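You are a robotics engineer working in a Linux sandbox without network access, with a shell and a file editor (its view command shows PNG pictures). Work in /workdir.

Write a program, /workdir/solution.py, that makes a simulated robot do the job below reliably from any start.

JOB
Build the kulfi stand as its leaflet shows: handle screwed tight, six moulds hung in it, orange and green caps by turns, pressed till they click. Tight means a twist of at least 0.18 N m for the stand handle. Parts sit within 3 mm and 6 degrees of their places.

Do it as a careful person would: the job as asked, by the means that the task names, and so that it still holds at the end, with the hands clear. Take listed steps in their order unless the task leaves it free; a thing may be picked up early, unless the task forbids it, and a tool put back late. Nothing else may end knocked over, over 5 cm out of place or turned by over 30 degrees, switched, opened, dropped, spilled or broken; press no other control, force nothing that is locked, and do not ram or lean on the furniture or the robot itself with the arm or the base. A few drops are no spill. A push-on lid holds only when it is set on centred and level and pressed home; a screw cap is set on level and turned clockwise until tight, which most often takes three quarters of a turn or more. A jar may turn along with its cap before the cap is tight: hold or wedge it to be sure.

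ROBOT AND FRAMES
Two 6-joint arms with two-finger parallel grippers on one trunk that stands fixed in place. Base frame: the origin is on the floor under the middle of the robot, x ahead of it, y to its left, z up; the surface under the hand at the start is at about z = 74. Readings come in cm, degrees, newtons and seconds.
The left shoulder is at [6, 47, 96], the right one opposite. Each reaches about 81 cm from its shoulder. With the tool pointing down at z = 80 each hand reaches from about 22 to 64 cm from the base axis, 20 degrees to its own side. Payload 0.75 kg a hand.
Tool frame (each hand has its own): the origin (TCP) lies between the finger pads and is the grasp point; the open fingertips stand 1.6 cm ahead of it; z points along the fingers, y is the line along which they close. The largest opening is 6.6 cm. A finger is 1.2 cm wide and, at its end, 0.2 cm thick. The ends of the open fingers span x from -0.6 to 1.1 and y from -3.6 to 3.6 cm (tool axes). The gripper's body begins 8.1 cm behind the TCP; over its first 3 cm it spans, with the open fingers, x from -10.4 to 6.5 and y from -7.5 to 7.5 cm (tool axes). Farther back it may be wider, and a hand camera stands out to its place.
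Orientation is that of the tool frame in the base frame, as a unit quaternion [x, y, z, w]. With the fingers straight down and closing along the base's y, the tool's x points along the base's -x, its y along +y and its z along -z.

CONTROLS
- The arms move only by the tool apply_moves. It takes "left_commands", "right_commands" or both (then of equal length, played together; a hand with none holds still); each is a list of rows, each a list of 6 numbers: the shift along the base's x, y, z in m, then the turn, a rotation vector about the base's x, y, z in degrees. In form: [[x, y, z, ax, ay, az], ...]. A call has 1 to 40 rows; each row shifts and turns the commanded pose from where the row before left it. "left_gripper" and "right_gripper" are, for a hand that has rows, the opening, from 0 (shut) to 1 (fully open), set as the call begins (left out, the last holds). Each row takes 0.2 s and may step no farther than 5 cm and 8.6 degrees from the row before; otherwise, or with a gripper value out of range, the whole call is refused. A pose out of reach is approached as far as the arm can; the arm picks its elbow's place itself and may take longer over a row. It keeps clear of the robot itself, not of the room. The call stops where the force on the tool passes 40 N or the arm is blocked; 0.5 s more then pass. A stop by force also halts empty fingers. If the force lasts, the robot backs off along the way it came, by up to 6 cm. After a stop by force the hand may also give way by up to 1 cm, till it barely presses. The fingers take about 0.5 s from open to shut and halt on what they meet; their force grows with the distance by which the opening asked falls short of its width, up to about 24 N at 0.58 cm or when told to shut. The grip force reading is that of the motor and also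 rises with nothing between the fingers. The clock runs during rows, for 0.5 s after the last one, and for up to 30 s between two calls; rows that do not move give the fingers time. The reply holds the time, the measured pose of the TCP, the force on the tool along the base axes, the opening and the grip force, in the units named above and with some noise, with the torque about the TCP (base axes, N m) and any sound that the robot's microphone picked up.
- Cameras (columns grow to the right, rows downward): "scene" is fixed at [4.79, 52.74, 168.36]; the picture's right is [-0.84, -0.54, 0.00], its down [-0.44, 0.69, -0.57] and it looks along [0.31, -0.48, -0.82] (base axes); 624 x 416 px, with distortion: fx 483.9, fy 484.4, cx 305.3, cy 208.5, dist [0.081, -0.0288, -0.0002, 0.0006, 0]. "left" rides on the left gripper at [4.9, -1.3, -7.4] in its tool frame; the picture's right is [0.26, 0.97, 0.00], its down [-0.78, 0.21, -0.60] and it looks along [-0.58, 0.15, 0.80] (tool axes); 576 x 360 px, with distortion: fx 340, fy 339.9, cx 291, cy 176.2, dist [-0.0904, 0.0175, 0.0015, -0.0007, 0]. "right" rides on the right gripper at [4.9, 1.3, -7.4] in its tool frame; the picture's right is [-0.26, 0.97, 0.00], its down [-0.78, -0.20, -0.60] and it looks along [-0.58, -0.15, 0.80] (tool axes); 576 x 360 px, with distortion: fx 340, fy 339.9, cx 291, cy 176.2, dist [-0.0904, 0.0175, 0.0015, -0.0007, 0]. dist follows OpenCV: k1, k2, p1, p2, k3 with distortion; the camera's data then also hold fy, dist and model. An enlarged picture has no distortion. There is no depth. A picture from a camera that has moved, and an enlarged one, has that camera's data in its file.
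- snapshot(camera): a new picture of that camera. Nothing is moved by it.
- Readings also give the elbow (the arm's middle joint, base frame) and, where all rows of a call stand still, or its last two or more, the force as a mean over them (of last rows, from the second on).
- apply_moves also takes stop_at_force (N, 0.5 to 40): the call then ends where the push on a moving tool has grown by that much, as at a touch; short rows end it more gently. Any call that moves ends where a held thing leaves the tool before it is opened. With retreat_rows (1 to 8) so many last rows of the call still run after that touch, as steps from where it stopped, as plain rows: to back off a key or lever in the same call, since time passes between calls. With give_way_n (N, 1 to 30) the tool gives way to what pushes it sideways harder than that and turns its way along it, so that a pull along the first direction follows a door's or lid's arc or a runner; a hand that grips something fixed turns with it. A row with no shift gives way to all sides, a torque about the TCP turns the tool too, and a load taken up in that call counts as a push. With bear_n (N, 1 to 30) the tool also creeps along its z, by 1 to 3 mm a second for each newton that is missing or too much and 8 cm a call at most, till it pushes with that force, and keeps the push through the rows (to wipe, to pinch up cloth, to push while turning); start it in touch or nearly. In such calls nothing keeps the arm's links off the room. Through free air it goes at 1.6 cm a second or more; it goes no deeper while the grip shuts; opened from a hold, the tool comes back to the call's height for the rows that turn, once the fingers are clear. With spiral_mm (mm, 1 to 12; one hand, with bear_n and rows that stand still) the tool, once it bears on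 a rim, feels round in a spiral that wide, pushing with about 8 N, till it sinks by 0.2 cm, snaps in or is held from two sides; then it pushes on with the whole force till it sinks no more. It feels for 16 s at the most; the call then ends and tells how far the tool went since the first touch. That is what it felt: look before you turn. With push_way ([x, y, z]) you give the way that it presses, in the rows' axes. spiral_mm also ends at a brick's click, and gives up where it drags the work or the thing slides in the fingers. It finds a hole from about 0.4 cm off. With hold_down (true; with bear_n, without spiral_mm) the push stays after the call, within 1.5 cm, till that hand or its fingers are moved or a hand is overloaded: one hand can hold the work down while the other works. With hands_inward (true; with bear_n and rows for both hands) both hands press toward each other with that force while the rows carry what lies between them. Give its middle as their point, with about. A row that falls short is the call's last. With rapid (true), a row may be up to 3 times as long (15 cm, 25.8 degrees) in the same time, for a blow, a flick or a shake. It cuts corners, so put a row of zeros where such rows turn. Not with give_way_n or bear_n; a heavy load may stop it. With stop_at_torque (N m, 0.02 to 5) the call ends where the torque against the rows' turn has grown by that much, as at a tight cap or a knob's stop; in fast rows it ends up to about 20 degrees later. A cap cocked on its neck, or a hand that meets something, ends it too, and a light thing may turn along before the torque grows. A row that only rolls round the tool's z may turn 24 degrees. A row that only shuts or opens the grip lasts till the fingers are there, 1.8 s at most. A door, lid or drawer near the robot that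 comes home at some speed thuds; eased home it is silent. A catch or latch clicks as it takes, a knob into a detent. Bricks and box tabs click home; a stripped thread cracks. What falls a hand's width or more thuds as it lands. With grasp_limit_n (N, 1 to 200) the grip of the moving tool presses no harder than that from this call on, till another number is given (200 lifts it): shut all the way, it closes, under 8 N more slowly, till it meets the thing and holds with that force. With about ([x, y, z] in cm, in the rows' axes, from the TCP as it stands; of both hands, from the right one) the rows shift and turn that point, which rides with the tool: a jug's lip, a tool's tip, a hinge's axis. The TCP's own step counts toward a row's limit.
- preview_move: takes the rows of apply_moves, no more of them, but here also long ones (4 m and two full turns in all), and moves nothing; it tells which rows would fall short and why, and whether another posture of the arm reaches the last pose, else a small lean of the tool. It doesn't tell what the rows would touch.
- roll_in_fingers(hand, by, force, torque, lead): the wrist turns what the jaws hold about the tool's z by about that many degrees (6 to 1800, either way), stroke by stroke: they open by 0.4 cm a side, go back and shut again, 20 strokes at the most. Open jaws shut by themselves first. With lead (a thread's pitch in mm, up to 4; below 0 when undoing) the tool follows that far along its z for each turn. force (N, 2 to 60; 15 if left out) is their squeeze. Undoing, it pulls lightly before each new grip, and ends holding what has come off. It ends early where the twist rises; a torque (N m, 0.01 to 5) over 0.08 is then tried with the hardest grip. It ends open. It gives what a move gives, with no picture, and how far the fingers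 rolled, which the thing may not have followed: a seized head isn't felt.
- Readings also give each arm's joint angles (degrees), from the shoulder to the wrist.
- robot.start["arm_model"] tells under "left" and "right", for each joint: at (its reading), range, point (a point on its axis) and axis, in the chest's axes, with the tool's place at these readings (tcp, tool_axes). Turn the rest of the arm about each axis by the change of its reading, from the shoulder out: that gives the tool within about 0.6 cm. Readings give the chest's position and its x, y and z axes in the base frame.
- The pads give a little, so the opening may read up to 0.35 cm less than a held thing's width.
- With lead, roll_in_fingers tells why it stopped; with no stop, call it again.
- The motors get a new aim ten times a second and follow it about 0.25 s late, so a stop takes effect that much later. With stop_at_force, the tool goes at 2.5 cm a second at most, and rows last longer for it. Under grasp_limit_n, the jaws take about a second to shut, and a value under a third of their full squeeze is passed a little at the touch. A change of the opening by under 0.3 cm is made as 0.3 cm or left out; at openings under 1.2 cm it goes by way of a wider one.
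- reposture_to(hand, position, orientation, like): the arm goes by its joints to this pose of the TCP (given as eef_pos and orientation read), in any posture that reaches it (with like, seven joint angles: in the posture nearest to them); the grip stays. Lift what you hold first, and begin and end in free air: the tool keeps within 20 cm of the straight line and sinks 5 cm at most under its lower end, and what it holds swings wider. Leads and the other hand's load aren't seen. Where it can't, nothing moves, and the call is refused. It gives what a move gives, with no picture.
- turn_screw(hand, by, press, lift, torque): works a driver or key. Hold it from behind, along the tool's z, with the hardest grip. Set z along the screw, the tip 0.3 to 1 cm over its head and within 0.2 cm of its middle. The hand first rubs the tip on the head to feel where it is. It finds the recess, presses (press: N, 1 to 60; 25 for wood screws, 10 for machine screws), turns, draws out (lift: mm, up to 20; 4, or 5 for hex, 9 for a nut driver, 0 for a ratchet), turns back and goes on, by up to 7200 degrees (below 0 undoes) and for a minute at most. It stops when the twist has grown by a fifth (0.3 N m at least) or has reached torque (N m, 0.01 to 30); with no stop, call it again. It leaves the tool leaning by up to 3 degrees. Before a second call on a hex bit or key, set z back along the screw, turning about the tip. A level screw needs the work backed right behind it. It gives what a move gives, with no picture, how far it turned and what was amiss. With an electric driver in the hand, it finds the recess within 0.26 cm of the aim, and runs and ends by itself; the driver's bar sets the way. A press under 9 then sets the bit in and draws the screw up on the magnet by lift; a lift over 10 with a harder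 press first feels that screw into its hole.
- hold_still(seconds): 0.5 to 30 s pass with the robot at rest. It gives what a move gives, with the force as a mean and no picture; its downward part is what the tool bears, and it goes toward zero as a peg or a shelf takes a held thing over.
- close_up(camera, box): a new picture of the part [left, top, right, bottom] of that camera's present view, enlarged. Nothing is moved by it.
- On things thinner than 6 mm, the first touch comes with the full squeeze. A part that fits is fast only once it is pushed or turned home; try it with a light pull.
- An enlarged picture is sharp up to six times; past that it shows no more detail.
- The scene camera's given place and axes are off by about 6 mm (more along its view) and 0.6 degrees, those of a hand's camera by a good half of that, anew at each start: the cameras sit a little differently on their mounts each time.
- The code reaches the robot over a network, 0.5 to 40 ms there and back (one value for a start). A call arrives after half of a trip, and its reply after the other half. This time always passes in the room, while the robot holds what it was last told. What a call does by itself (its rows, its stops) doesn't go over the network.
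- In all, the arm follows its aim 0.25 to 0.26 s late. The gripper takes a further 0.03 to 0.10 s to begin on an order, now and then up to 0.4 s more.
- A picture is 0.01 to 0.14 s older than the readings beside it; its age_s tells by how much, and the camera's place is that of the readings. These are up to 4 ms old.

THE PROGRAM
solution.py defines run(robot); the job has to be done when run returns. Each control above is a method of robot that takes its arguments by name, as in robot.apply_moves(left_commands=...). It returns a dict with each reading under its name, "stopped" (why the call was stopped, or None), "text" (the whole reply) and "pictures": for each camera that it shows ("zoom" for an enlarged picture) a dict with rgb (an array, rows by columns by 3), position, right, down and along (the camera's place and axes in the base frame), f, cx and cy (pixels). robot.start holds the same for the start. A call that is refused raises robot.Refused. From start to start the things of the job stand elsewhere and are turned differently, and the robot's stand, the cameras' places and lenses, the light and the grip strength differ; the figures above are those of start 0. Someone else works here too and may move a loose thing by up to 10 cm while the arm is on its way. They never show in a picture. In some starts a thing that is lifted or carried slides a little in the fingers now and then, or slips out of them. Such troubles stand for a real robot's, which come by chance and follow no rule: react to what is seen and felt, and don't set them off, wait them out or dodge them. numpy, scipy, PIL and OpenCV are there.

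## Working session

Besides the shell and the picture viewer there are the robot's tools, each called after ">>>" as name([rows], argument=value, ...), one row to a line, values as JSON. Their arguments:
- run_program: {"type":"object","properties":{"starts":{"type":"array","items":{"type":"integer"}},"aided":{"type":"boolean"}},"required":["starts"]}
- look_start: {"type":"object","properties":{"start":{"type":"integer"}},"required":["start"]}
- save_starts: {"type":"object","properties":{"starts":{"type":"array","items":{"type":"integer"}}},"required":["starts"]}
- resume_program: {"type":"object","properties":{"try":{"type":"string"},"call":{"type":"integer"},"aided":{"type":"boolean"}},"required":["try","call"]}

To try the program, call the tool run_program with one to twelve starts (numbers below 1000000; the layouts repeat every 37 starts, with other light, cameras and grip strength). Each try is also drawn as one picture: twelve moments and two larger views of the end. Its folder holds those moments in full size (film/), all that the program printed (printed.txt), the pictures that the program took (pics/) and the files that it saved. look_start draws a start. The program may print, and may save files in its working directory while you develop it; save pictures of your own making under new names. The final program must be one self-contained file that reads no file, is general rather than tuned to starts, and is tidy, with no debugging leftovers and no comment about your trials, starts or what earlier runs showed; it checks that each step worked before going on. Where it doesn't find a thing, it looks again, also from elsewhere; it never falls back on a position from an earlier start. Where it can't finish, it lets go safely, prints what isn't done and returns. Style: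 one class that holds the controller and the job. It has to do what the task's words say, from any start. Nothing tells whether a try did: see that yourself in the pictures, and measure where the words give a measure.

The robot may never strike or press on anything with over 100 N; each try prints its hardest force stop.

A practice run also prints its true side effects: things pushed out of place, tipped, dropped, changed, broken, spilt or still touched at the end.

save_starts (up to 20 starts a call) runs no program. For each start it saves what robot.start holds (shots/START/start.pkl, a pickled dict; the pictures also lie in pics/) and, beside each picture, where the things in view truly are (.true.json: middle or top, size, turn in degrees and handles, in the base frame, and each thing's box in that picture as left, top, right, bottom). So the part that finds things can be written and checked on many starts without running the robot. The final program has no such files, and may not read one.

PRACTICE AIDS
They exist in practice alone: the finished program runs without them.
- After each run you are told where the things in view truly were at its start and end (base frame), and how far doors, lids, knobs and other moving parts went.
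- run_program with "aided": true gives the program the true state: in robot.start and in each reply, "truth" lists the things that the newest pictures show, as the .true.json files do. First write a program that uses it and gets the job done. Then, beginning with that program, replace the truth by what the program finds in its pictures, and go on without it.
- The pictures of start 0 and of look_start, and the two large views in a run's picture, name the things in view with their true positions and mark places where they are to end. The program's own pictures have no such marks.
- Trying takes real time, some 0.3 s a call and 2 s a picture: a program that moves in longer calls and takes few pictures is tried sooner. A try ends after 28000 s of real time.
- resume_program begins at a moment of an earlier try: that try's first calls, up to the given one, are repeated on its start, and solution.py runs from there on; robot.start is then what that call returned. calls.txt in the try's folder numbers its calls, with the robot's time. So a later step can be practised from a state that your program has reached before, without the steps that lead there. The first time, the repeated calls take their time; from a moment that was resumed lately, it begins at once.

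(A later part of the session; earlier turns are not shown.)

```bash
cd /workdir && cat src/50_controller.py src/55_world.py
```

```text
# ---------------------------------------------------------------- controller and job

SURVEY = (    # point looked at (x, y to the arm's own side), distance, azimuth to the middle, lean, roll
    ((58, 36), 44, 15, 40, 20), ((56, 4), 42, 45, 42, 0), ((54, 34), 48, -5, 30, -40), ((45, 30), 41, 55, 15, 30),
    ((50, 22), 45, 25, 30, -70), ((50, 12), 48, 55, 30, -40), ((38, 44), 46, 35, 10, -60), ((30, 40), 48, 45, 15, -40),
    ((54, 16), 40, 72, 45, 0), ((44, 8), 46, 40, 20, 25), ((34, 4), 46, 60, 15, 50), ((54, 22), 40, -22, 45, 0),
    ((52, 22), 45, 25, 30, 70), ((44, 38), 46, 35, 15, 80), ((52, 44), 48, -40, 0, 70))
PARTS = {'foot': 1, 'disc': 1, 'orange cap': 3, 'green cap': 3, 'handle': 1, 'sleeve': 1, 'mould': 6}
SURE = {('foot', False): 0.62, ('disc', False): 0.42, ('orange cap', False): 0.55, ('green cap', False): 0.55,
        ('handle', False): 0.45, ('handle', True): 0.45, ('sleeve', False): 0.55, ('sleeve', True): 0.55,
        ('mould', False): 0.45, ('mould', True): 0.42}
LEAST_ROOM = {False: 0.12, True: -0.05}    # for the hand at a grasp, usually and in an awkward corner
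WEIGHTS = {'foot': 3.0, 'disc': 3.0, 'mould': 1.0}    # newtons that the hand bears; the foot is only slid
LYING_TILTS = {'sleeve': 90, 'handle': 86.5, 'mould': 79}
HANG = 5.6    # how far a mould's tip hangs below the top of its hole
DETOUR_COST = 3.0
PECKS = [np.zeros((2, 3)), *(np.r_[np.zeros((1, 3)), 0.2 * heading(np.arange(a, 360.0, 120))] for a in (0, 60))]
TIGHT, STROKE = 0.18, 145
ROD_SEATS = {'sleeve': 1.2, 'disc': 7.0, 'handle': 9.0}
THREAD = 0.5
CAPS = ('orange cap', 'green cap')
CAP_DEPTH, HARDEST_PRESS = 1.2, 33
LIFTS = {'mould': 7.5, 'sleeve': 11, 'disc': 5.5}    # what takes a part out of its hole or off the rod


class KulfiBuilder:
    """Drives both arms, keeps a model of what is on the table, and does the job."""

    def __init__(self, robot):
        self.robot = robot
        self.arms = [Record(name=name, side=side, errors=np.zeros(15), held=None, hold=None, trim=np.zeros((2, 6)))
                     for name, side in (('left', -1), ('right', 1))]
        self.left, self.right = self.arms
        self.note(robot.start)
        for arm in self.arms:
            arm.aim, arm.grip, arm.astray = arm.q.copy(), arm.gap, True
        self.parts, self.views, self.lenses = [], [], {}
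        self.rack = self.cap_board = self.table_edge = None
        self.scenery, self.leaflet, self.keep_free = np.zeros((0, 3)), [], np.zeros((0, 3))
        self.chance = np.random.default_rng(0)
        self.heard, self.tight, self.awkward = '', False, False

    # ------------------------------------------------------------ readings and calibrated poses

    def note(self, reply):
        self.reply = reply
        for arm in self.arms:
            frame = Rotation.from_quat(reply[arm.name + '_orientation']).as_matrix()
            arm.q = inverse(arm.side, np.array(reply[arm.name + '_eef_pos'], float), frame)
            joints = np.delete(reply[arm.name + '_joint angles'], 2)
            if abs(arm.q - joints).max() > 3:
                arm.q = joints
            arm.gap = reply[arm.name + '_finger_gap']
            arm.force, arm.torque = (np.array(reply[arm.name + name]) for name in ('_contact_force', '_ft_torque'))

    def call(self, control, **arguments):
        reply = getattr(self.robot, control)(**arguments)
        if 'left_eef_pos' in reply:
            self.note(reply)
        self.heard += str(reply.get('heard', ''))
        for arm in self.arms if reply['stopped'] else ():    # a stop resets the commands of both arms
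            arm.aim, arm.astray = arm.q.copy(), True
        return reply

    def other(self, arm):
        return self.right if arm is self.left else self.left

    def links(self, arm, q=None):
        """True TCP, tool frame, elbow and wrist at the present or given readings."""
        tcp, frame, elbow, wrist = forward(arm.side, (arm.q if q is None else q) + arm.errors[:6])
        return tcp + arm.errors[6:9], frame, elbow + arm.errors[6:9], wrist + arm.errors[6:9]

    def tool(self, arm, q=None):
        return self.links(arm, q)[:2]

    def load(self, arm):
        """Where the part is that a hand holds."""
        return carried(arm.hold, *self.tool(arm))

    def joints_for(self, arm, tcp, frame):
        return inverse(arm.side, tcp - arm.errors[6:9], frame) - arm.errors[:6]

    def arm_bodies(self, arm):
        """Gripper and forearm as convex bodies where they are now."""
        tcp, frame, elbow, wrist = self.links(arm)
        return ([placed(body, tcp, frame) for body in gripper(arm.side, round(arm.gap * 10))]
                + [placed(FOREARM_BODY, elbow, frame_along(unit(wrist - elbow)))])

    # ------------------------------------------------------------ moving

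    def follow(self, arm, path, speed=1.0, grip=None, touching=False, settle=0, push=0.0, **options):
        """Runs through joint waypoints, leading each joint by its play. False if the robot stopped early."""
        weight = (WEIGHTS.get(arm.held.kind, 0) if arm.held else 0) - push
        edges = joint_play(arm.q, weight) + arm.trim
        slack = (arm.q - arm.aim - edges[0]) / (edges[1] - edges[0])
        if touching or abs(path[-1] - arm.q).max() > 8:
            slack = np.clip(slack, 0, 1)
        aims, last, run = [arm.aim], arm.q, np.zeros(6)
        for q in path:
            step = q - last
            run = np.where(step * run >= 0, run + step, step)
            slack = np.clip(slack - step / 0.25, np.minimum(slack, 0), np.maximum(slack, 1))
            edges = joint_play(q, weight) + arm.trim
            aims.append(q - edges[0] - slack * (edges[1] - edges[0]))
            last = q
        if not self.command(arm, aims, speed, grip, settle, **options):
            return False
        if not touching and weight < 2 and not arm.astray:
            miss = np.clip(arm.trim + arm.q - last, -0.5, 0.5) - arm.trim
            arm.trim += 0.5 * miss * [(run > 0.4) & (slack <= 0), (run < -0.4) & (slack >= 1)]
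            arm.trim[1] = np.maximum(arm.trim[1], arm.trim[0] - 0.8 * np.ptp(joint_play(last), axis=0))
        return True

    def command(self, arm, aims, speed=1.0, grip=None, settle=0, **options):
        """Sends joint commands as rows of tool steps. False if the robot stopped early or can't follow them."""
        tcps, frames = forward(arm.side, np.array(aims))[:2]
        angles = np.maximum(length(turns_between(frames)), abs(np.diff(aims, axis=0))[:, 5])
        counts = np.maximum(length(np.diff(tcps, axis=0)) / 4.3, angles / 8.0) / speed
        aims = np.concatenate([aims[:1], *(np.linspace(a, b, int(count) + 2)[1:]
                                           for a, b, count in zip(aims, aims[1:], counts)), *[aims[-1:]] * settle])
        tcps, frames = forward(arm.side, aims)[:2]
        rows = np.c_[np.diff(tcps, axis=0) / 100, turns_between(frames)]
        if grip is not None:
            arm.grip = grip
            options[arm.name + '_gripper'] = float(np.clip(grip / FULL_GAP, 0, 1))
        for first in range(0, len(rows), 40):
            batch = {arm.name + '_commands': rows[first:first + 40].tolist()}
            if rows.any() and 'fall short' in self.call('preview_move', **batch)['text']:
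                return False
            reply = self.call('apply_moves', **batch, **options)
            if reply['stopped']:
                return False
            arm.aim = aims[min(first + 40, len(rows))]
            if 'out of reach' in reply['text'] or abs(arm.q - arm.aim).max() > 15:
                arm.aim, arm.astray = arm.q - joint_play(arm.q).mean(0), True
                self.reposture(arm, arm.aim)
                return False
        return True

    def sweep(self, arm, start, end, speed=1.0):
        """Waypoints of an even joint move that starts and ends gently."""
        tcps, frames = self.tool(arm, np.linspace(start, end, 9))
        rows = max(length(np.diff(tcps, axis=0)).sum() / 4.0, length(turns_between(frames)).sum() / 7.5) / speed
        count = int(rows) + 2
        pace = np.minimum(np.minimum(np.arange(count), np.arange(count)[::-1]) + 0.5, 1)
        return start + (np.cumsum(pace) / pace.sum())[:, None] * (end - start)

    def reposture(self, arm, q):
        """Goes to joint angles by the robot's own planner, after which the commanded pose is known exactly."""
        tcp, frame = forward(arm.side, q)[:2]
        try:
            reply = self.call('reposture_to', hand=arm.name, position=list(tcp), like=list(np.insert(q, 2, 0)),
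                              orientation=list(Rotation.from_matrix(frame).as_quat()))
        except self.robot.Refused:
            return False
        if not reply['stopped']:
            arm.aim, arm.astray = q, False
        return not reply['stopped']

    # ------------------------------------------------------------ pictures and calibration

    def picture(self, arm, zoom=None):
        """A picture of a hand's camera, or of a box in it, with the camera's calibrated pose."""
        if zoom is None:
            shot = self.call('snapshot', camera=arm.name)['pictures'][arm.name]
        else:
            shot = self.call('close_up', camera=arm.name, box=[int(side) for side in zoom])['pictures']['zoom']
        frame = Rotation.from_matrix(np.c_[shot['right'], shot['down'], shot['along']]).as_matrix()
        view = Record(rgb=shot['rgb'], side=arm.side, q=arm.q, read_pose=(np.array(shot['position'], float), frame),
                      focal=np.array([shot['f'], shot.get('fy', shot['f'])]), centre=np.array([shot['cx'], shot['cy']]),
                      distortion=np.array(shot.get('dist', np.zeros(5)), float),
                      postures=[(each.q, each.gap) for each in self.arms])
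        return self.register(view)

    def register(self, view):
        """Sets a view's camera pose, and the robot's bodies in it, by the present calibration."""
        view.eye, view.frame = camera_pose(view.side, self.arms[view.side > 0].errors, view.q, *view.read_pose)
        view.robot = [PLATFORM]
        for arm, (q, gap) in zip(self.arms, view.postures):
            bodies = self.arm_bodies(Record(side=arm.side, errors=arm.errors, q=q, gap=gap))
            view.robot += bodies[:2] if arm.side == view.side else bodies
        if view.distortion.any():
            tcp, frame = self.tool(self.arms[view.side > 0], view.q)
            self.lenses[view.side] = Record(**{**vars(view), 'eye': (view.eye - tcp) @ frame, 'frame': frame.T @ view.frame})
        return view

    def survey(self):
        """Pictures of the table from many wrist postures; both arms end at home."""
        for arm in sorted(self.arms, key=lambda each: abs(self.tool(each)[0][1])):
            if not self.reposture(arm, HOME):
                self.follow(arm, self.sweep(arm, arm.q, HOME))
            self.command(arm, [arm.aim] * 2, grip=FULL_GAP)
        for arm in self.arms:
            for (x, y), distance, azimuth, lean, roll in SURVEY:
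                pose = aimed_camera(arm.side, np.array([x, -arm.side * y, 76]), distance, arm.side * azimuth, lean,
                                    -arm.side * roll)
                if self.follow(arm, self.sweep(arm, arm.q, self.joints_for(arm, *pose)), settle=2):
                    view = self.picture(arm)
                    view.features = keypoints(view)
                    self.views.append(view)
            self.follow(arm, self.sweep(arm, arm.q, HOME))

    def calibrate(self):
        """Finds the arms' errors and the fixed things, and sets the height so that the boards lie where they do."""
        errors, _, points = bundle_adjust(self.views, np.array([arm.errors for arm in self.arms]))
        self.set_errors(errors)
        self.rack = self.find_fixture('rack', (52, 27), 20)
        self.cap_board = self.find_fixture('cap board', (50, -27), 20)
        rise = BOARD_TOP - (self.rack.origin[2] + self.cap_board.origin[2]) / 2
        errors[:, 8] += rise
        self.set_errors(errors)
        self.rack.origin[2] = self.cap_board.origin[2] = BOARD_TOP
        between = (self.rack.origin + self.cap_board.origin) / 2
        self.table_edge = self.find_fixture('table edge', between - (BOARD[0] + 8) * X, 5)
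        self.table_edge.origin[2] = TABLE
        self.find_scenery(points + rise * UP)

    def set_errors(self, errors):
        for arm, found in zip(self.arms, errors):
            arm.errors = found.copy()
        for view in self.views:
            self.register(view)

    def find_fixture(self, kind, centre, radius):
        views = views_of(np.array([*centre[:2], TABLE]), self.views, 12)
        guesses = [guess for _, guess in search([kind], centre, radius, views[:8], 0.8)[:4]]
        return max((fit(guess, views, loose_spread(guess, 0.5)) for guess in guesses), key=lambda part: part.support)

    def find_scenery(self, points):
        """Notes the board's pegs, the things beside it and the leaflet, from the triangulated features."""
        points = points[((points > [15, -200, TABLE + 1.2]) & (points < [110, 200, 112])).all(1)]
        points = points[(length(points[:, None] - points) < 4).sum(1) >= 4]
        beside = points[((points - self.rack.origin) @ self.rack.frame[:, 1] > BOARD[1] + 3) & (points[:, 2] < 82)]
        self.scenery = np.r_[beside, PEGS.reshape(-1, 3) @ self.rack.frame.T + self.rack.origin]
        behind = points[points[:, 0] > min(self.rack.origin[0], self.cap_board.origin[0]) + BOARD[0]]
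        if len(behind) < 20:
            return
        corners = behind[np.random.default_rng(0).integers(len(behind), size=(3, 400))]
        normals = unit(np.cross(corners[1] - corners[0], corners[2] - corners[0]))
        on = (abs(behind @ normals.T - (corners[0] * normals).sum(1)) < 0.5) & (abs(normals[:, 0]) > 0.5)
        sheet = behind[on[:, on.sum(0).argmax()]]
        centre = sheet.mean(0)
        normal = np.linalg.svd(sheet - centre, full_matrices=False)[2][2]
        frame = resting_frame(normal * np.sign(normal[0]))
        low, high = ((sheet - centre) @ frame).min(0), ((sheet - centre) @ frame).max(0)
        high[0] = (TABLE - centre[2]) / frame[2, 0]
        grid = box(np.arange(high[0], low[0] - 4, -1.2), np.arange(low[1] - 3, high[1] + 4, 1.2), (0,))
        self.scenery = np.r_[self.scenery, grid @ frame.T + centre]
        self.leaflet = [placed(hull(box((low[0], high[0]), (low[1], high[1]), (0, 8))), centre, frame)]

    # ------------------------------------------------------------ what is where

    def ground(self, points):
        """Height of the table or board under points."""
        height = np.full(points.shape[:-1], TABLE)
        for board in (self.rack, self.cap_board):
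            height[(abs((points - board.origin) @ board.frame[:, :2]) < np.array(BOARD) + 0.3).all(-1)] = BOARD_TOP
        return height

    def others(self, *but):
        """The parts that lie or stand somewhere, and the rack."""
        return [self.rack] + [part for part in self.parts if part.place not in ('hand', 'lost')
                              and not any(part is each for each in but)]

    def blockers(self, part, *but):
        """Bodies that may hide the part."""
        return self.leaflet + bodies_of(other for other in self.others(part, *but)
                                        if length((other.origin - part.origin)[:2]) < 30)

    def obstacles(self, *but):
        return np.concatenate([self.scenery] + [skin_of(part) for part in self.others(*but)])

    def rate(self, guess, views, replaces=None):
        """Fits a guess, and rates by outline and colour how sure it is that such a part is there."""
        blockers = self.blockers(guess, replaces)
        found = fit(guess, views, loose_spread(guess), blockers)
        found.rating = (found.support * (0.4 + 0.6 * min(1, 1.4 * tint_of(found, views, blockers)))
                        * found.evidence / (found.evidence + 8) / SURE[found.kind, tilt_of(found) > 45])
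        lowest = skin_of(found)[:, 2].min()
        if self.overlaps(found, replaces) or not (TABLE - 0.6 < lowest < BOARD_TOP + 1.2 or self.nested(found)):
            found.rating = 0.0
        return found

    def holes(self):
        """The middles of the holes in which moulds may hang: those of the rack, then those of the fitted disc."""
        return np.concatenate([np.array([middle for middle, _ in each.shape.holes]) @ each.frame.T + each.origin
                               for each in [self.rack, *self.fitted('disc')]])

    def nests(self, kind):
        """The origins at which a kind of part may stand in a hole, on the rod or on a mould."""
        if kind == 'mould':
            return list(self.holes() - HANG * UP)
        if kind in CAPS:
            return [top_of(mould) - CAP_DEPTH * UP for mould in self.fitted('mould')]
        return [point_on(foot, ROD_SEATS[kind] + up) for foot in self.fitted('foot') for up in (0, 1, 2) if kind != 'foot']

    def nested(self, part):
        return tilt_of(part) < 20 and any(length(nest + part.shape.height / 2 * UP - middle_of(part)) < 1.2
                                          for nest in self.nests(part.kind))

    def part_named(self, kind):
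        return next(part for part in self.parts if part.kind == kind)

    def fitted(self, *kinds):
        return [part for part in self.parts if part.kind in kinds and part.place == 'fitted']

    def unfitted(self, *kinds):
        return [part for part in self.parts if part.kind in kinds and part.place != 'fitted']

    def free_holes(self, *but):
        moulds = [point_on(part, HANG) for part in self.others(*but) if part.kind == 'mould']
        return [hole for hole in self.holes() if all(length(hole - mould) > 3 for mould in moulds)]

    def hole_spots(self, holes):
        return [thing('mould', hole - HANG * UP, np.eye(3), way=np.outer([1, 3, 5, LIFTS['mould']], UP)) for hole in holes]

    def overlaps(self, found, replaces=None):
        """Whether a part would lie in the same space as a known one."""
        core = np.array([point_on(found, share * found.shape.height) for share in (0.1, 0.3, 0.5, 0.7, 0.9)])
        nested = self.nested(found)
        near = [other for other in self.others(replaces) if length(other.origin - found.origin) < 30
                and (other.shape.height == found.shape.height or not nested)]
        return any(distance_to(body, core).min() < 0.3 for body in bodies_of(near) + self.leaflet)

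    def guesses(self, kinds, views, centres):
        """Rest poses that match the views in the squares around the centres, best first."""
        found = []
        for centre in centres:
            best = views_of(np.array([*centre[:2], TABLE + 2]), views, 6)
            found += search(kinds, centre, 8, best)[:25 * len(kinds)] if best else []
        return [guess for _, guess in sorted(found, key=lambda entry: -entry[0])]

    def candidates(self, kind, guesses, views, count, replaces=None):
        """The first guesses of a kind that don't clash with known parts, fitted and sorted by their rating."""
        rated = []
        for guess in guesses:
            if len(rated) == count:
                break
            if guess.kind == kind and not self.overlaps(guess, replaces) and not any(
                    length(middle_of(guess) - middle_of(other)) < 1 and angle_between(
                        guess.frame[:, 2], other.frame[:, 2]) < 20 for other in rated):
                rated.append(self.rate(guess, views_of(middle_of(guess), views, 8), replaces))
        return sorted(rated, key=lambda found: -found.rating)

    def table_tiles(self):
        front = self.table_edge.origin[0]
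        return box(front + np.array([7, 23, 39]), self.rack.origin[1] + np.arange(22, -80, -16), (0,))

    def take_stock(self):
        """Finds every part in the survey pictures; the doubtful ones get a close look."""
        guesses = self.guesses(list(PARTS), self.views, self.table_tiles())
        for kind, count in PARTS.items():
            for found in self.candidates(kind, guesses, self.views, 160 if kind == 'mould' else 12):
                if count and found.rating > 0.5 and not self.overlaps(found):
                    self.parts.append(thing(kind, found.origin, found.frame, misses=0,
                                            place='loose' if found.rating > 1 else 'doubtful'))
                    count -= 1
            board = self.cap_board if kind in (*CAPS, 'disc') else self.rack
            self.parts += [thing(kind, board.origin - 3 * X, np.eye(3), misses=0, place='lost') for _ in range(count)]
```

```bash
cd /workdir && cat src/60_planning.py
```

```text
    # ------------------------------------------------------------ planning

    def surroundings(self, arm, *but):
        """Points that the arm has to keep clear of."""
        other = self.other(arm)
        load = [skin_of(self.load(other))] if other.held else []
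        return np.concatenate([self.obstacles(*but), skin_of_bodies(self.arm_bodies(other)), *load])

    def room(self, bodies, origin, frame, points, raised=0.0):
        """How far bodies, given in a frame, stay from the points and the ground.

        Beside the mould board, where other things lie, the ground counts as raised. Elsewhere it may come closer.
        """
        local = (points - origin) @ frame
        corners = np.concatenate([body.corners for body in bodies])
        local = local[((local > corners.min(0) - 3) & (local < corners.max(0) + 3)).all(1)]
        corners = corners @ frame.T + origin
        beside = (corners - self.rack.origin) @ self.rack.frame[:, 1] > BOARD[1] + 4
        above = (corners[:, 2] - self.ground(corners) - raised * beside).min()
        return min(above + np.clip(1.5 * above, 0, 0.35), *(distance_to(body, local).min(initial=3) for body in bodies))

    def hand_room(self, arm, q, gap, points):
        """The least room that fingers, gripper and forearm have in a posture."""
        tcp, frame, elbow, wrist = self.links(arm, q)
        bodies = gripper(arm.side, round(gap * 10))
        forearm = frame_along(unit(wrist - elbow))
        return min(self.room(bodies[:2], tcp, frame, points), self.room(bodies[2:], tcp, frame, points, 4.5) - 0.3,
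                   self.room([FOREARM_BODY], elbow, forearm, points[points[:, 2] > wrist[2] - 8]) - 0.5,
                   base_room(arm.side, q))

    def travel_room(self, arm, q, points):
        """The least room of the hand and what it holds; a load away from the table counts as having none."""
        room = self.hand_room(arm, q, arm.gap, points)
        if arm.held is None:
            return room
        load = carried(arm.hold, *self.tool(arm, q))
        inside = min((middle_of(load) - self.table_edge.origin) @ self.table_edge.frame[:, 0],
                     (middle_of(load) - self.cap_board.origin) @ self.cap_board.frame[:, 1] + BOARD[1] + 3)
        return min(room, inside, self.room(load.shape.bodies, load.origin, load.frame, points, 4.5))

    def route(self, arm, goal, margin):
        """The shortest chain of joint postures to the goal that keeps a margin, or None."""
        points = self.surroundings(arm)
        ends = np.array([arm.q, goal])
        tcps, frames = self.tool(arm, ends)
        inward = unit((shoulder(arm.side) - tcps) * [1, 1, 0])
        vias = [self.joints_for(arm, tcps + up * UP + back * inward, frames) for up in (3, 7, 12, 19) for back in (0, 7)]
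        vias += [self.joints_for(arm, tcps - back * frames[:, :, 2], frames) for back in (5, 12)]
        chance = np.random.default_rng(0)
        between = ends[0] + chance.random((40, 1)) * (ends[1] - ends[0])
        vias += [between + chance.normal([0, -15, -5, 0, 0, 0], [12, 12, 18, 20, 20, 20], (40, 6)), [HOME]]
        nodes = np.array([*ends] + [q for q in np.concatenate(vias)
                                    if joint_room(q) > 0 and self.travel_room(arm, q, points) > margin])
        places = self.tool(arm, nodes)[0]
        cost = (length(places[:, None] - places) + 0.15 * length(nodes[:, None] - nodes) + 3
                + 0.4 * np.maximum(places[:, 2], places[:, None, 2]) - 0.4 * TABLE)
        end_rooms = np.array([self.travel_room(arm, q, points) for q in ends])

        @lru_cache(None)
        def is_free(i, j):
            for q in self.sweep(arm, nodes[i], nodes[j], 0.4):
                needed = min(margin, (end_rooms - 0.25 + 0.15 * length(self.tool(arm, q)[0] - tcps)).min())
                if self.travel_room(arm, q, points) < needed:
                    return False
            return True

        while True:
            before = dijkstra(cost, indices=1, return_predecessors=True)[1]
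            if before[0] < 0:
                return None
            chain = [0]
            while chain[-1] != 1 and is_free(chain[-1], before[chain[-1]]):
                chain.append(before[chain[-1]])
            if chain[-1] == 1:
                return nodes[chain]
            cost[chain[-1], before[chain[-1]]] = cost[before[chain[-1]], chain[-1]] = 0

    def way_out(self, part):
        """Shifts that take a part from where it lies up into free air, first sideways if it lies under something."""
        if self.nested(part):
            return np.outer(np.linspace(1, LIFTS.get(part.kind, 4), 4), UP)
        points = self.obstacles(part)
        start = min(0.3, self.room(part.shape.bodies, part.origin + 0.5 * UP, part.frame, points))
        best, best_room = None, -np.inf
        for distance, azimuth in [(0, 0), *product((1.5, 3, 5, 7), range(0, 360, 30))]:
            aside = [0.5 * UP + share * distance * heading(azimuth) for share in (0.33, 0.67, 1)]
            way = np.array(aside[:3 if distance else 0] + [aside[-1] + up * UP for up in (0.7, 2, 4)])
            room = min(self.room(part.shape.bodies, part.origin + shift, part.frame, points)
                       for shift in [*way, way[-1] + 2 * UP])
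            if room > start - 0.15:
                return way
            if room > best_room:
                best, best_room = way, room
        return best

    def spots_of(self, part):
        """Where a part is, as spots to take it from; either end of a lying sleeve may be its top."""
        way = self.way_out(part)
        poses = [(part.origin, part.frame[:, 2])]
        if part.kind == 'sleeve':
            poses.append((top_of(part), -part.frame[:, 2]))
        return [thing(part.kind, origin, resting_frame(axis), way=way, misses=part.misses) for origin, axis in poses]

    def visits(self, arm, hold, spots):
        """The ways to have a held thing at one of the spots that the joints allow, cheapest first.

        Each has the postures on the way in with open fingers, and those on the way out with the thing.
        """
        found = []
        for spot in spots:
            tcps, tools = tool_for(hold, spot.origin, spot.frame @ spin(2, np.arange(0, 360, 15.0)))
            places = np.concatenate([tcps[:, None] - BACK[:, None] * tools[:, None, :, 2], tcps[:, None] + spot.way], 1)
            qs = self.joints_for(arm, places, tools[:, None])
            spare = joint_room(qs).min(1)
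            cost = (0.008 * angle_between(tools[:, :, 2], -UP) + 4 * tools[:, 2, 1] ** 2 + np.maximum(2 - spare / 7, 0) ** 2
                    + 0.001 * length(qs[:, 0] - HOME) + getattr(spot, 'cost', 0)
                    + getattr(spot, 'misses', 0) * self.chance.exponential(1.5, len(qs)))
            found += [Record(arm=arm, hold=hold, spot=spot, cost=cost[k], tcp=tcps[k], frame=tools[k],
                             empty=qs[k, :len(BACK)], laden=qs[k, len(BACK):])
                      for k in np.flatnonzero((spare > 1) & (np.ptp(qs, axis=1).max(1) < 90))]
        return sorted(found, key=lambda visit: visit.cost)

    def best_visit(self, visits, points, limit=np.inf):
        """The visit that is cheapest once its tightness is counted, with the opening that suits it; or None."""
        best, least = None, LEAST_ROOM[self.awkward]
        for visit in visits:
            if visit.cost >= limit:
                break
            arm, width = visit.arm, width_of(visit.hold)
            near = points[length(points - visit.tcp) < 45]
            for spare in (1.6, 1.1, 0.7):
                room = self.hand_room(arm, visit.empty[0], width + spare, near)
                for q in visit.empty[1:] if room > least else ():
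                    room = min(room, self.hand_room(arm, q, width + spare, near))
                for q in visit.laden if room > least else ():
                    room = min(room, self.hand_room(arm, q, width, near))
                cost = visit.cost + max(2.4 - 4 * room, 0) ** 2 + 0.3 * (1.6 - spare)
                if room > least and cost < limit:
                    best, limit = Record(**{**vars(visit), 'cost': cost, 'opening': width + spare}), cost
                if room > spare / 2 - 0.35 or room < -0.85:
                    break
        return best

    def plan_placing(self, arm, goals):
        """The best way to put the held part at one of the goals, or a little above it if the fingers need that."""
        for rise in (0, 0.3, 0.6):
            spots = [Record(**{**vars(goal), 'origin': goal.origin + rise * UP}) for goal in goals]
            visit = self.best_visit(self.visits(arm, arm.hold, spots), self.obstacles())
            if visit:
                return visit
        return None

    def plan_transfer(self, part, starts, goals, limit=np.inf):
        """The cheapest way to take a part from one of some spots to one of some others with one grasp, or None."""
        options = []
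        for arm in self.arms:
            points = self.obstacles(part)
            for hold, cost in holds_for(part.kind, self.awkward):
                takes = self.visits(arm, hold, starts)
                puts = takes and self.visits(arm, hold, goals)
                if puts:
                    options.append((cost + takes[0].cost + puts[0].cost, cost, takes, puts, points))
        best = None
        for least, cost, takes, puts, points in sorted(options, key=lambda option: option[0]):
            if least >= limit:
                break
            take = self.best_visit(takes, points, limit - cost - puts[0].cost)
            put = take and self.best_visit(puts, points, limit - cost - take.cost)
            if put:
                limit = cost + take.cost + put.cost
                best = Record(take=take, put=put, cost=limit)
        return best

    def free_sites(self, radius, *but):
        """Level places on the table with free ground around them, and how much more room each has."""
        edge = self.table_edge
        sites = box(np.arange(radius + 0.7, 42, 1.0), np.arange(-45, 46, 1.0), (0,)) @ edge.frame.T + edge.origin
        rims = self.ground(sites[:, None] + (radius + 0.2) * heading(np.arange(0, 360, 15.0)))
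        sites[:, 2] = rims[:, 0]
        sites = sites[(np.ptp(rims, axis=1) == 0) & ((sites - self.rack.origin) @ self.rack.frame[:, 1] < BOARD[1])
                      & ((sites - self.cap_board.origin) @ self.cap_board.frame[:, 1] > -BOARD[1])]
        spare = KDTree(np.r_[self.obstacles(*but), self.keep_free][:, :2]).query(sites[:, :2])[0] - radius
        return sites[spare > 0.4], spare[spare > 0.4]

    def parking_spots(self, part):
        """Spots where a part may be put down, to be taken anew with another grasp or by the other hand."""
        lying = part.kind in LYING_TILTS
        radius = part.shape.height / 2 + 1 if lying else part.shape.profile[:, 0].max() + 0.3
        frames = [] if part.kind == 'mould' else [np.eye(3)]
        frames += list(spin(2, np.arange(0, 360, 45.0)) @ spin(1, LYING_TILTS[part.kind])) if lying else []
        sites, spare = self.free_sites(radius, part)
        left, right = (length((sites - shoulder(arm.side))[:, :2]) for arm in self.arms)
        cost = 0.1 * np.maximum(3 - spare, 0) ** 2 + 0.2 * np.maximum(self.table_edge.origin[0] + 10 - sites[:, 0], 0)
        spots = self.hole_spots(self.free_holes(part)) if part.kind == 'mould' else []
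        for reach in [np.maximum(left, right), left, right][:len(sites)] * (2 if lying else 5):
            best = (cost + 0.1 * np.maximum(reach - 45, 0)).argmin()
            for frame in frames:
                offset = part.shape.height / 2 * frame[:, 2] * [1, 1, 0] + (part.shape.skin @ frame[2]).min() * UP
                spots.append(thing(part.kind, sites[best] - offset, frame, way=np.outer([1, 4], UP)))
            cost = cost + 5 * (length(sites - sites[best]) < (8 if lying else 4))
        return spots

    def plan_move(self, parts, goals):
        """The cheapest transfer of one of the parts to a goal, or else to a spot from which it gets there; or None."""
        best, limit = None, np.inf
        starts = [self.spots_of(part) for part in parts]
        for part, spots in zip(parts, starts):
            plan = self.plan_transfer(part, spots, goals, limit)
            if plan:
                best, limit = Record(part=part, direct=True, **vars(plan)), plan.cost
        for part, spots in zip(parts, starts):
            if limit < DETOUR_COST + 2 or (best and not best.direct):
                break
            stops = [spot for spot in self.parking_spots(part) if length(middle_of(spot) - middle_of(part)) > 2
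                     or angle_between(spot.frame[:, 2], part.frame[:, 2]) > 30]
            for spot in stops:
                onward = self.plan_transfer(part, [spot], goals, min(limit - DETOUR_COST, 9))
                spot.cost = onward.cost + DETOUR_COST if onward else np.inf
            plan = self.plan_transfer(part, spots, [spot for spot in stops if spot.cost < limit], limit)
            if plan:
                best = Record(part=part, direct=False, **vars(plan))
        return best

    def viewpoints(self, arm, point, distances, leans, seen):
        """Free postures from which the arm's camera sees a point: near the present one, unlike the views seen."""
        grid = np.array(list(product(distances, range(0, 360, 15), leans, range(0, 360, 20))), float).T
        tcps, frames = aimed_camera(arm.side, point, *grid)
        qs, eyes = self.joints_for(arm, tcps, frames), tcps + frames @ lens_place(arm.side)
        cost = (0.004 * length(qs - arm.q) + 0.02 * grid[0] + np.maximum(1 - joint_room(qs) / 12, 0)
                + 0.15 * self.chance.random(len(qs)))
        for view in seen:
            cost += 4 * np.maximum(1 - angle_between(eyes - point, view.eye - point) / 70, 0)
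        other = self.other(arm)
        bodies = bodies_of(part for part in self.others() if length(skin_of(part) - point).min() > 2.3)
        bodies += [PLATFORM, *self.leaflet, *(self.arm_bodies(other)[2:] if other.held else [])]
        points = self.surroundings(arm) if other.held else self.obstacles()
        probes = point + 1.2 * np.r_[np.zeros((1, 3)), heading(90.0 * np.arange(4)), [UP]]
        given = []
        for covered, k in product((1, 4, 6), [k for k in np.argsort(cost) if joint_room(qs[k]) > 3][:400]):
            if (all(length(qs[k] - q) > 30 for q in given) and hidden(probes, eyes[k], bodies).sum() <= covered
                    and self.hand_room(arm, qs[k], FULL_GAP, points) > 2.3):
                given.append(qs[k])
                yield qs[k]
```

```bash
cd /workdir && cat src/65_handling.py
```

```text
    # ------------------------------------------------------------ going places

    def travel(self, arm, goal):
        """Goes to a posture around everything known. False if there is no way or the arm was stopped."""
        other = self.other(arm)
        if abs(other.q - HOME).max() > 10 and other.held is None and self.crowds(arm, goal):
            self.go_round(other, HOME)
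        return self.go_round(arm, goal)

    def go_round(self, arm, goal):
        for margin, speed in ((2.2, 0.9), (0.9, 0.4)):
            chain = self.route(arm, goal, margin)
            if chain is not None:
                speed *= 1 if arm.held is None else 0.7
                path = np.concatenate([self.sweep(arm, a, b, speed) for a, b in zip(chain, chain[1:])])
                arrived = self.follow(arm, path, settle=1)
                low, high = joint_play(arm.q, WEIGHTS.get(arm.held.kind, 0) if arm.held else 0)
                if arrived and (arm.astray or (abs(arm.q - arm.aim - (low + high) / 2) > (high - low) / 2 + 0.8).any()):
                    self.reposture(arm, arm.aim)
                return arrived
        return False

    def crowds(self, arm, goal):
        """Whether the other arm is near the direct way to a posture."""
        points = skin_of_bodies(self.arm_bodies(self.other(arm)))
        for q in np.linspace(arm.q, goal, 8):
            tcp, _, _, wrist = self.links(arm, q)
            if min(length(points - tcp).min(), length(points - (tcp + wrist) / 2).min()) < 15:
                return True
        return False

    def glide(self, arm, tcp, frame, step=1.0, **options):
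        """Moves the tool straight to a pose, by so many cm a row."""
        start, facing = self.tool(arm)
        rotation = turn_of(frame @ facing.T)
        count = int(max(length(tcp - start), length(rotation) / 4) / step) + 1
        shares = np.arange(1, count + 1)[:, None] / count
        path = self.joints_for(arm, start + shares * (tcp - start), turn(shares * rotation) @ facing)
        return abs(np.diff(path, axis=0, prepend=[arm.q])).max() < 30 and self.follow(arm, path, **options)

    def miss_of(self, arm, tcp, frame, point):
        """How far a point that rides with the tool is from where it would be with the tool at a pose."""
        now, facing = self.tool(arm)
        return now + facing @ point - tcp - frame @ point

    def settle_at(self, arm, tcp, frame, point=(0, 0, 0), tolerance=0.15):
        """Moves to a pose in free air, and corrects until a point on the tool is there."""
        for attempt in range(6):
            if not self.glide(arm, tcp, frame, settle=1):
                return False
            miss = self.miss_of(arm, tcp, frame, point)
            if (length(miss * [1, 1, 0.25]) < tolerance * (1 + 0.15 * attempt)
                    or (length(miss) > 0.6 and unit(miss) @ arm.force > 12)):
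                break
        return length(miss) < 0.7

    def set_grip(self, arm, gap, **options):
        return self.command(arm, [arm.aim] * 2, grip=gap, **options)

    # ------------------------------------------------------------ looking

    def close_picture(self, arm, point, radius):
        """An enlarged picture of what lies around a point."""
        tcp, frame = self.tool(arm)
        lens = self.lenses[arm.side]
        view = Record(**vars(lens))
        view.eye, view.frame = tcp + frame @ lens.eye, frame @ lens.frame
        size = np.array(lens.rgb.shape[1::-1])
        half = size * min(0.5, radius * lens.focal[0] / length(point - view.eye) / size[1])
        centre = np.clip(project(view, point), half, size - half)
        return self.picture(arm, [*(centre - half), *(centre + half)] if half[1] < 0.4 * size[1] else None)

    def look_at(self, point, radius, count=2, distances=(22, 28, 35), leans=(15, 30, 45), arms=None):
        """Enlarged pictures of a place from different sides, by the free hands."""
        views = []
        arms = arms or sorted(self.arms, key=lambda each: length(shoulder(each.side) - point))
        for arm in [each for each in arms if each.held is None]:
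            while len(views) < count and any(self.travel(arm, q) for q in islice(
                    self.viewpoints(arm, point, distances, leans, views), 3)):
                if arm.grip < FULL_GAP:
                    self.set_grip(arm, FULL_GAP)
                views.append(self.close_picture(arm, point, radius))
        return views

    def move_to(self, part, found):
        part.origin, part.frame = found.origin, found.frame

    def remeasure(self, part, views, within=0.8):
        """Updates a part's pose if the views show it about where it is thought to be. Gives how sure that is, or 0."""
        found = self.rate(part, views, part)
        if found.rating < 0.8 or length(middle_of(found) - middle_of(part)) > within:
            return 0.0
        self.move_to(part, found)
        return found.rating

    def confirm(self, part):
        """Looks at a part from two sides. It counts as lost if it isn't there."""
        before = middle_of(part)
        views = self.look_at(before, 4 + part.shape.profile[:, 0].max())
        rating = self.remeasure(part, views, 2.0)
        if rating:
            part.place = 'confirmed' if rating > 1 and length(middle_of(part) - before) < 0.8 else 'loose'
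        elif views:
            part.place = 'lost'

    def search_for(self, part, views, centres):
        """Takes the best match in the views for a lost part, and checks it from close by."""
        guesses = [thing(part.kind, nest, np.eye(3)) for nest in self.nests(part.kind)]
        guesses += self.guesses([part.kind], views, centres)
        for found in self.candidates(part.kind, guesses, views, 20 * len(centres), part)[:3]:
            if part.place == 'lost' and found.rating > 0.6:
                self.move_to(part, found)
                part.place = 'doubtful'
                self.confirm(part)
        return part.place != 'lost'

    def locate(self, part):
        """Makes sure of where a part is: looks at it, then around it, then all over the table."""
        if part.place == 'doubtful':
            self.confirm(part)
        if part.place == 'lost':
            centre = middle_of(part) * [1, 1, 0] + BOARD_TOP * UP
            views = self.look_at(centre, 30, 4, (36, 42), (10, 25, 40))
            self.search_for(part, views, centre + box((-7, 7), (-7, 7), (0,)))
        for tile in sorted(self.table_tiles()[::2], key=lambda tile: length(tile - part.origin * [1, 1, 0])):
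            if part.place == 'lost':
                views = self.look_at(tile + BOARD_TOP * UP, 30, 3, (36, 42), (10, 25, 40))
                self.search_for(part, views, tile + box((-8, 8), (-8, 8), (0,)))
        return part.place != 'lost'

    # ------------------------------------------------------------ taking and letting go

    def take(self, part, visit):
        """Grips a part and lifts it. False if it isn't in the hand then."""
        if self.grip(part, visit):
            return self.lift(visit.arm, part, visit.spot.way)
        part.place = 'doubtful'
        return False

    def grip(self, part, visit):
        """Looks at a part from just before the grasp, and shuts the fingers on it. False if they don't find it."""
        arm = visit.arm
        self.move_to(part, visit.spot)
        if not self.travel(arm, visit.empty[-1]):
            return False
        if abs(arm.grip - visit.opening) > 0.1:
            self.set_grip(arm, visit.opening)
        views = [self.picture(arm)]
        seen = self.remeasure(part, views)
        if not seen and part.place != 'confirmed':
            return False
        tcp, frame = self.grasp_pose(visit, part)
        if seen and self.glide(arm, tcp - 4 * frame[:, 2], frame, settle=1):
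            self.remeasure(part, views + [self.picture(arm)])
            tcp, frame = self.grasp_pose(visit, part)
        free = (self.settle_at(arm, tcp - 2.2 * frame[:, 2], frame)
                and self.glide(arm, tcp, frame, 0.5, settle=1, stop_at_force=22))
        if free and length(self.miss_of(arm, tcp, frame, np.zeros(3))) > 0.2:
            self.glide(arm, tcp, frame, 0.5, settle=1, touching=True)
        if free and length(self.miss_of(arm, tcp, frame, np.zeros(3))) < 0.5:
            self.set_grip(arm, 0, settle=1)
            if abs(arm.gap - width_of(visit.hold) + 0.15) < 0.45:
                return True
            self.set_grip(arm, visit.opening)
        self.withdraw(arm)
        return False

    def withdraw(self, arm):
        """Draws the open hand back along its fingers."""
        tcp, frame = self.tool(arm)
        self.glide(arm, tcp - BACK[1] * frame[:, 2], frame, 0.6)
        self.glide(arm, tcp - BACK[-1] * frame[:, 2], frame, 1.5, settle=1)

    def grasp_pose(self, visit, found):
        """The tool pose of a planned grasp on the part as it has been found since."""
        planned = visit.frame @ visit.hold.frame
        return tool_for(visit.hold, found.origin, swing(planned[:, 2], found.frame[:, 2]) @ planned)

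    def note_hold(self, arm, part):
        """Notes that a hand holds a part; shutting has brought it to the middle between the fingers."""
        hold = seen_from(part, *self.tool(arm))
        axis = hold.frame[:, 2]
        arm.hold = thing(part.kind, hold.origin * [1, 0, 1], swing(axis, unit(axis * [1, 0, 1])) @ hold.frame)
        arm.held, part.place = part, 'hand'

    def lift(self, arm, part, way):
        """Lifts a part that has just been gripped. False if it doesn't come along."""
        tcp, frame = self.tool(arm)
        self.note_hold(arm, part)
        corners = np.r_[[np.zeros(3)], way]
        shifts = np.concatenate([np.linspace(a, b, int(length(b - a) / 0.7) + 2)[1:] for a, b in zip(corners, corners[1:])])
        self.follow(arm, self.joints_for(arm, tcp + shifts, frame), settle=1)
        return self.still_holds(arm)

    def still_holds(self, arm):
        """Whether the fingers are still on the part; if not, it counts as lost from where the hand is."""
        if arm.astray:
            self.set_grip(arm, 0, settle=2)
        if arm.gap > 0.35:
            return True
        self.move_to(arm.held, self.load(arm))
        arm.held.place, arm.held = 'lost', None
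        return False

    def measure_hold(self, arm, views, shifts=(0.15, 0.04, 0.15)):
        """Updates how the part sits in the fingers from pictures taken in the present pose."""
        tcp, frame = self.tool(arm)
        guess = carried(arm.hold, tcp, frame)
        lever = middle_of(guess) - tcp
        turns = frame * [0.7, 3, 0.7]
        spread = np.c_[np.r_[frame * shifts, np.zeros((3, 3))],
                       np.r_[np.cross(np.radians(turns.T), lever).T, turns]]
        found, slid = (fit(guess, views, scale * spread, self.blockers(guess)) for scale in (1, 4))
        if slid.support > found.support + 0.08:
            found = slid
        arm.hold = seen_from(found, tcp, frame)
        return found

    def release(self, arm, opening):
        """Opens the fingers and draws the hand back; gives a picture from there."""
        part = arm.held
        self.move_to(part, self.load(arm))
        self.set_grip(arm, opening)
        arm.held, part.place = None, 'loose'
        self.withdraw(arm)
        return self.picture(arm)

    def bring(self, arm, goals):
        """Carries the held part to above the best of the goals. Gives that visit, or None."""
        self.measure_hold(arm, [self.picture(arm)])
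        for _ in range(3):
            hold = arm.hold
            visit = self.plan_placing(arm, goals)
            arrived = visit and self.travel(arm, visit.laden[-1])
            if not self.still_holds(arm) or not visit:
                return None
            self.measure_hold(arm, [self.picture(arm)])
            if arrived and length(skin_of(arm.hold) - skin_of(hold)).max() < 1.2:
                return visit
        return None

    def placing_pose(self, arm, origin, axis):
        """The tool pose nearest to the present one that has the held part at an origin, along an axis."""
        frame = self.tool(arm)[1] @ arm.hold.frame
        return tool_for(arm.hold, origin, swing(frame[:, 2], axis) @ frame)

    def lower(self, arm, origin, axis, step=0.4, push=0.0):
        """Moves the held part to where it may touch something. Gives how far it stays above that."""
        self.glide(arm, *self.placing_pose(arm, origin, axis), step, settle=1, touching=True, push=push)
        return self.load(arm).origin[2] - origin[2]

    def put(self, arm, goal, opening):
        """Lowers the held part to a spot below it, lets go, and looks where it has come to rest."""
        part = arm.held
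        self.settle_at(arm, *self.placing_pose(arm, goal.origin + 2 * UP, goal.frame[:, 2]))
        self.lower(arm, goal.origin - 0.15 * UP, goal.frame[:, 2], 0.3)
        if not self.still_holds(arm):
            return False
        if not self.remeasure(part, [self.release(arm, opening)]):
            part.place = 'doubtful'
        return True

    def set_down(self, arm, goals):
        """Puts the held part down at one of the goals."""
        visit = self.bring(arm, goals)
        return bool(visit) and self.put(arm, visit.spot, visit.opening)

    def free_hands(self):
        """Puts down whatever a hand holds: on a free spot, or else gently on what is below it."""
        for arm in self.arms:
            part = arm.held
            for _ in range(2):
                if arm.held and self.still_holds(arm):
                    self.set_down(arm, self.parking_spots(part))
            if arm.held:
                tcp, frame = self.tool(arm)
                lowest = skin_of(carried(arm.hold, tcp, frame))[:, 2].min()
                self.glide(arm, tcp - (lowest - TABLE) * UP, frame, 0.4, touching=True, stop_at_force=12)
                self.release(arm, arm.gap + 1.2)
                part.place = 'doubtful'

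    def fetch(self, parts, goals):
        """Gets one of the parts into a hand, held so that it can be put at one of the goals. Gives that arm, or None."""
        for _ in range(8):
            for arm in self.arms:
                if any(arm.held is part for part in parts) and self.plan_placing(arm, goals):
                    return arm
            self.free_hands()
            plan = self.plan_move([part for part in parts if self.locate(part)], goals)
            if plan is None:
                return None
            if not self.take(plan.part, plan.take):
                plan.part.misses += 1
            elif plan.direct:
                return plan.take.arm
            else:
                self.set_down(plan.take.arm, [plan.put.spot])
        return None

    def deliver(self, parts, goals):
        """Takes one of the parts and brings it to above one of the goals. Gives that visit, or None."""
        arm = self.fetch(parts, goals)
        return arm and self.bring(arm, goals)

    def put_aside(self, part, area):
        """Moves a loose part to a spot away from an area, given by points."""
        self.keep_free = area
        goals = self.parking_spots(part)
        visit = self.deliver([part], goals)
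        self.keep_free = area[:0]
        return bool(visit) and self.put(visit.arm, visit.spot, visit.opening)

    def make_room(self, parts):
        """Moves a loose neighbour of parts that can't be taken away from them."""
        pairs = [(KDTree(skin_of(part)).query(skin_of(other))[0].min(), part, other) for part in parts
                 for other in self.others(part)[1:] if part.place != 'lost' and other.place != 'fitted']
        for distance, part, other in sorted(pairs, key=lambda pair: pair[0])[:3]:
            area = middle_of(part) + box(range(-9, 10, 3), range(-9, 10, 3), (0,))
            if distance < 10 and other.kind != 'foot' and self.put_aside(other, area):
                break
            self.free_hands()
```

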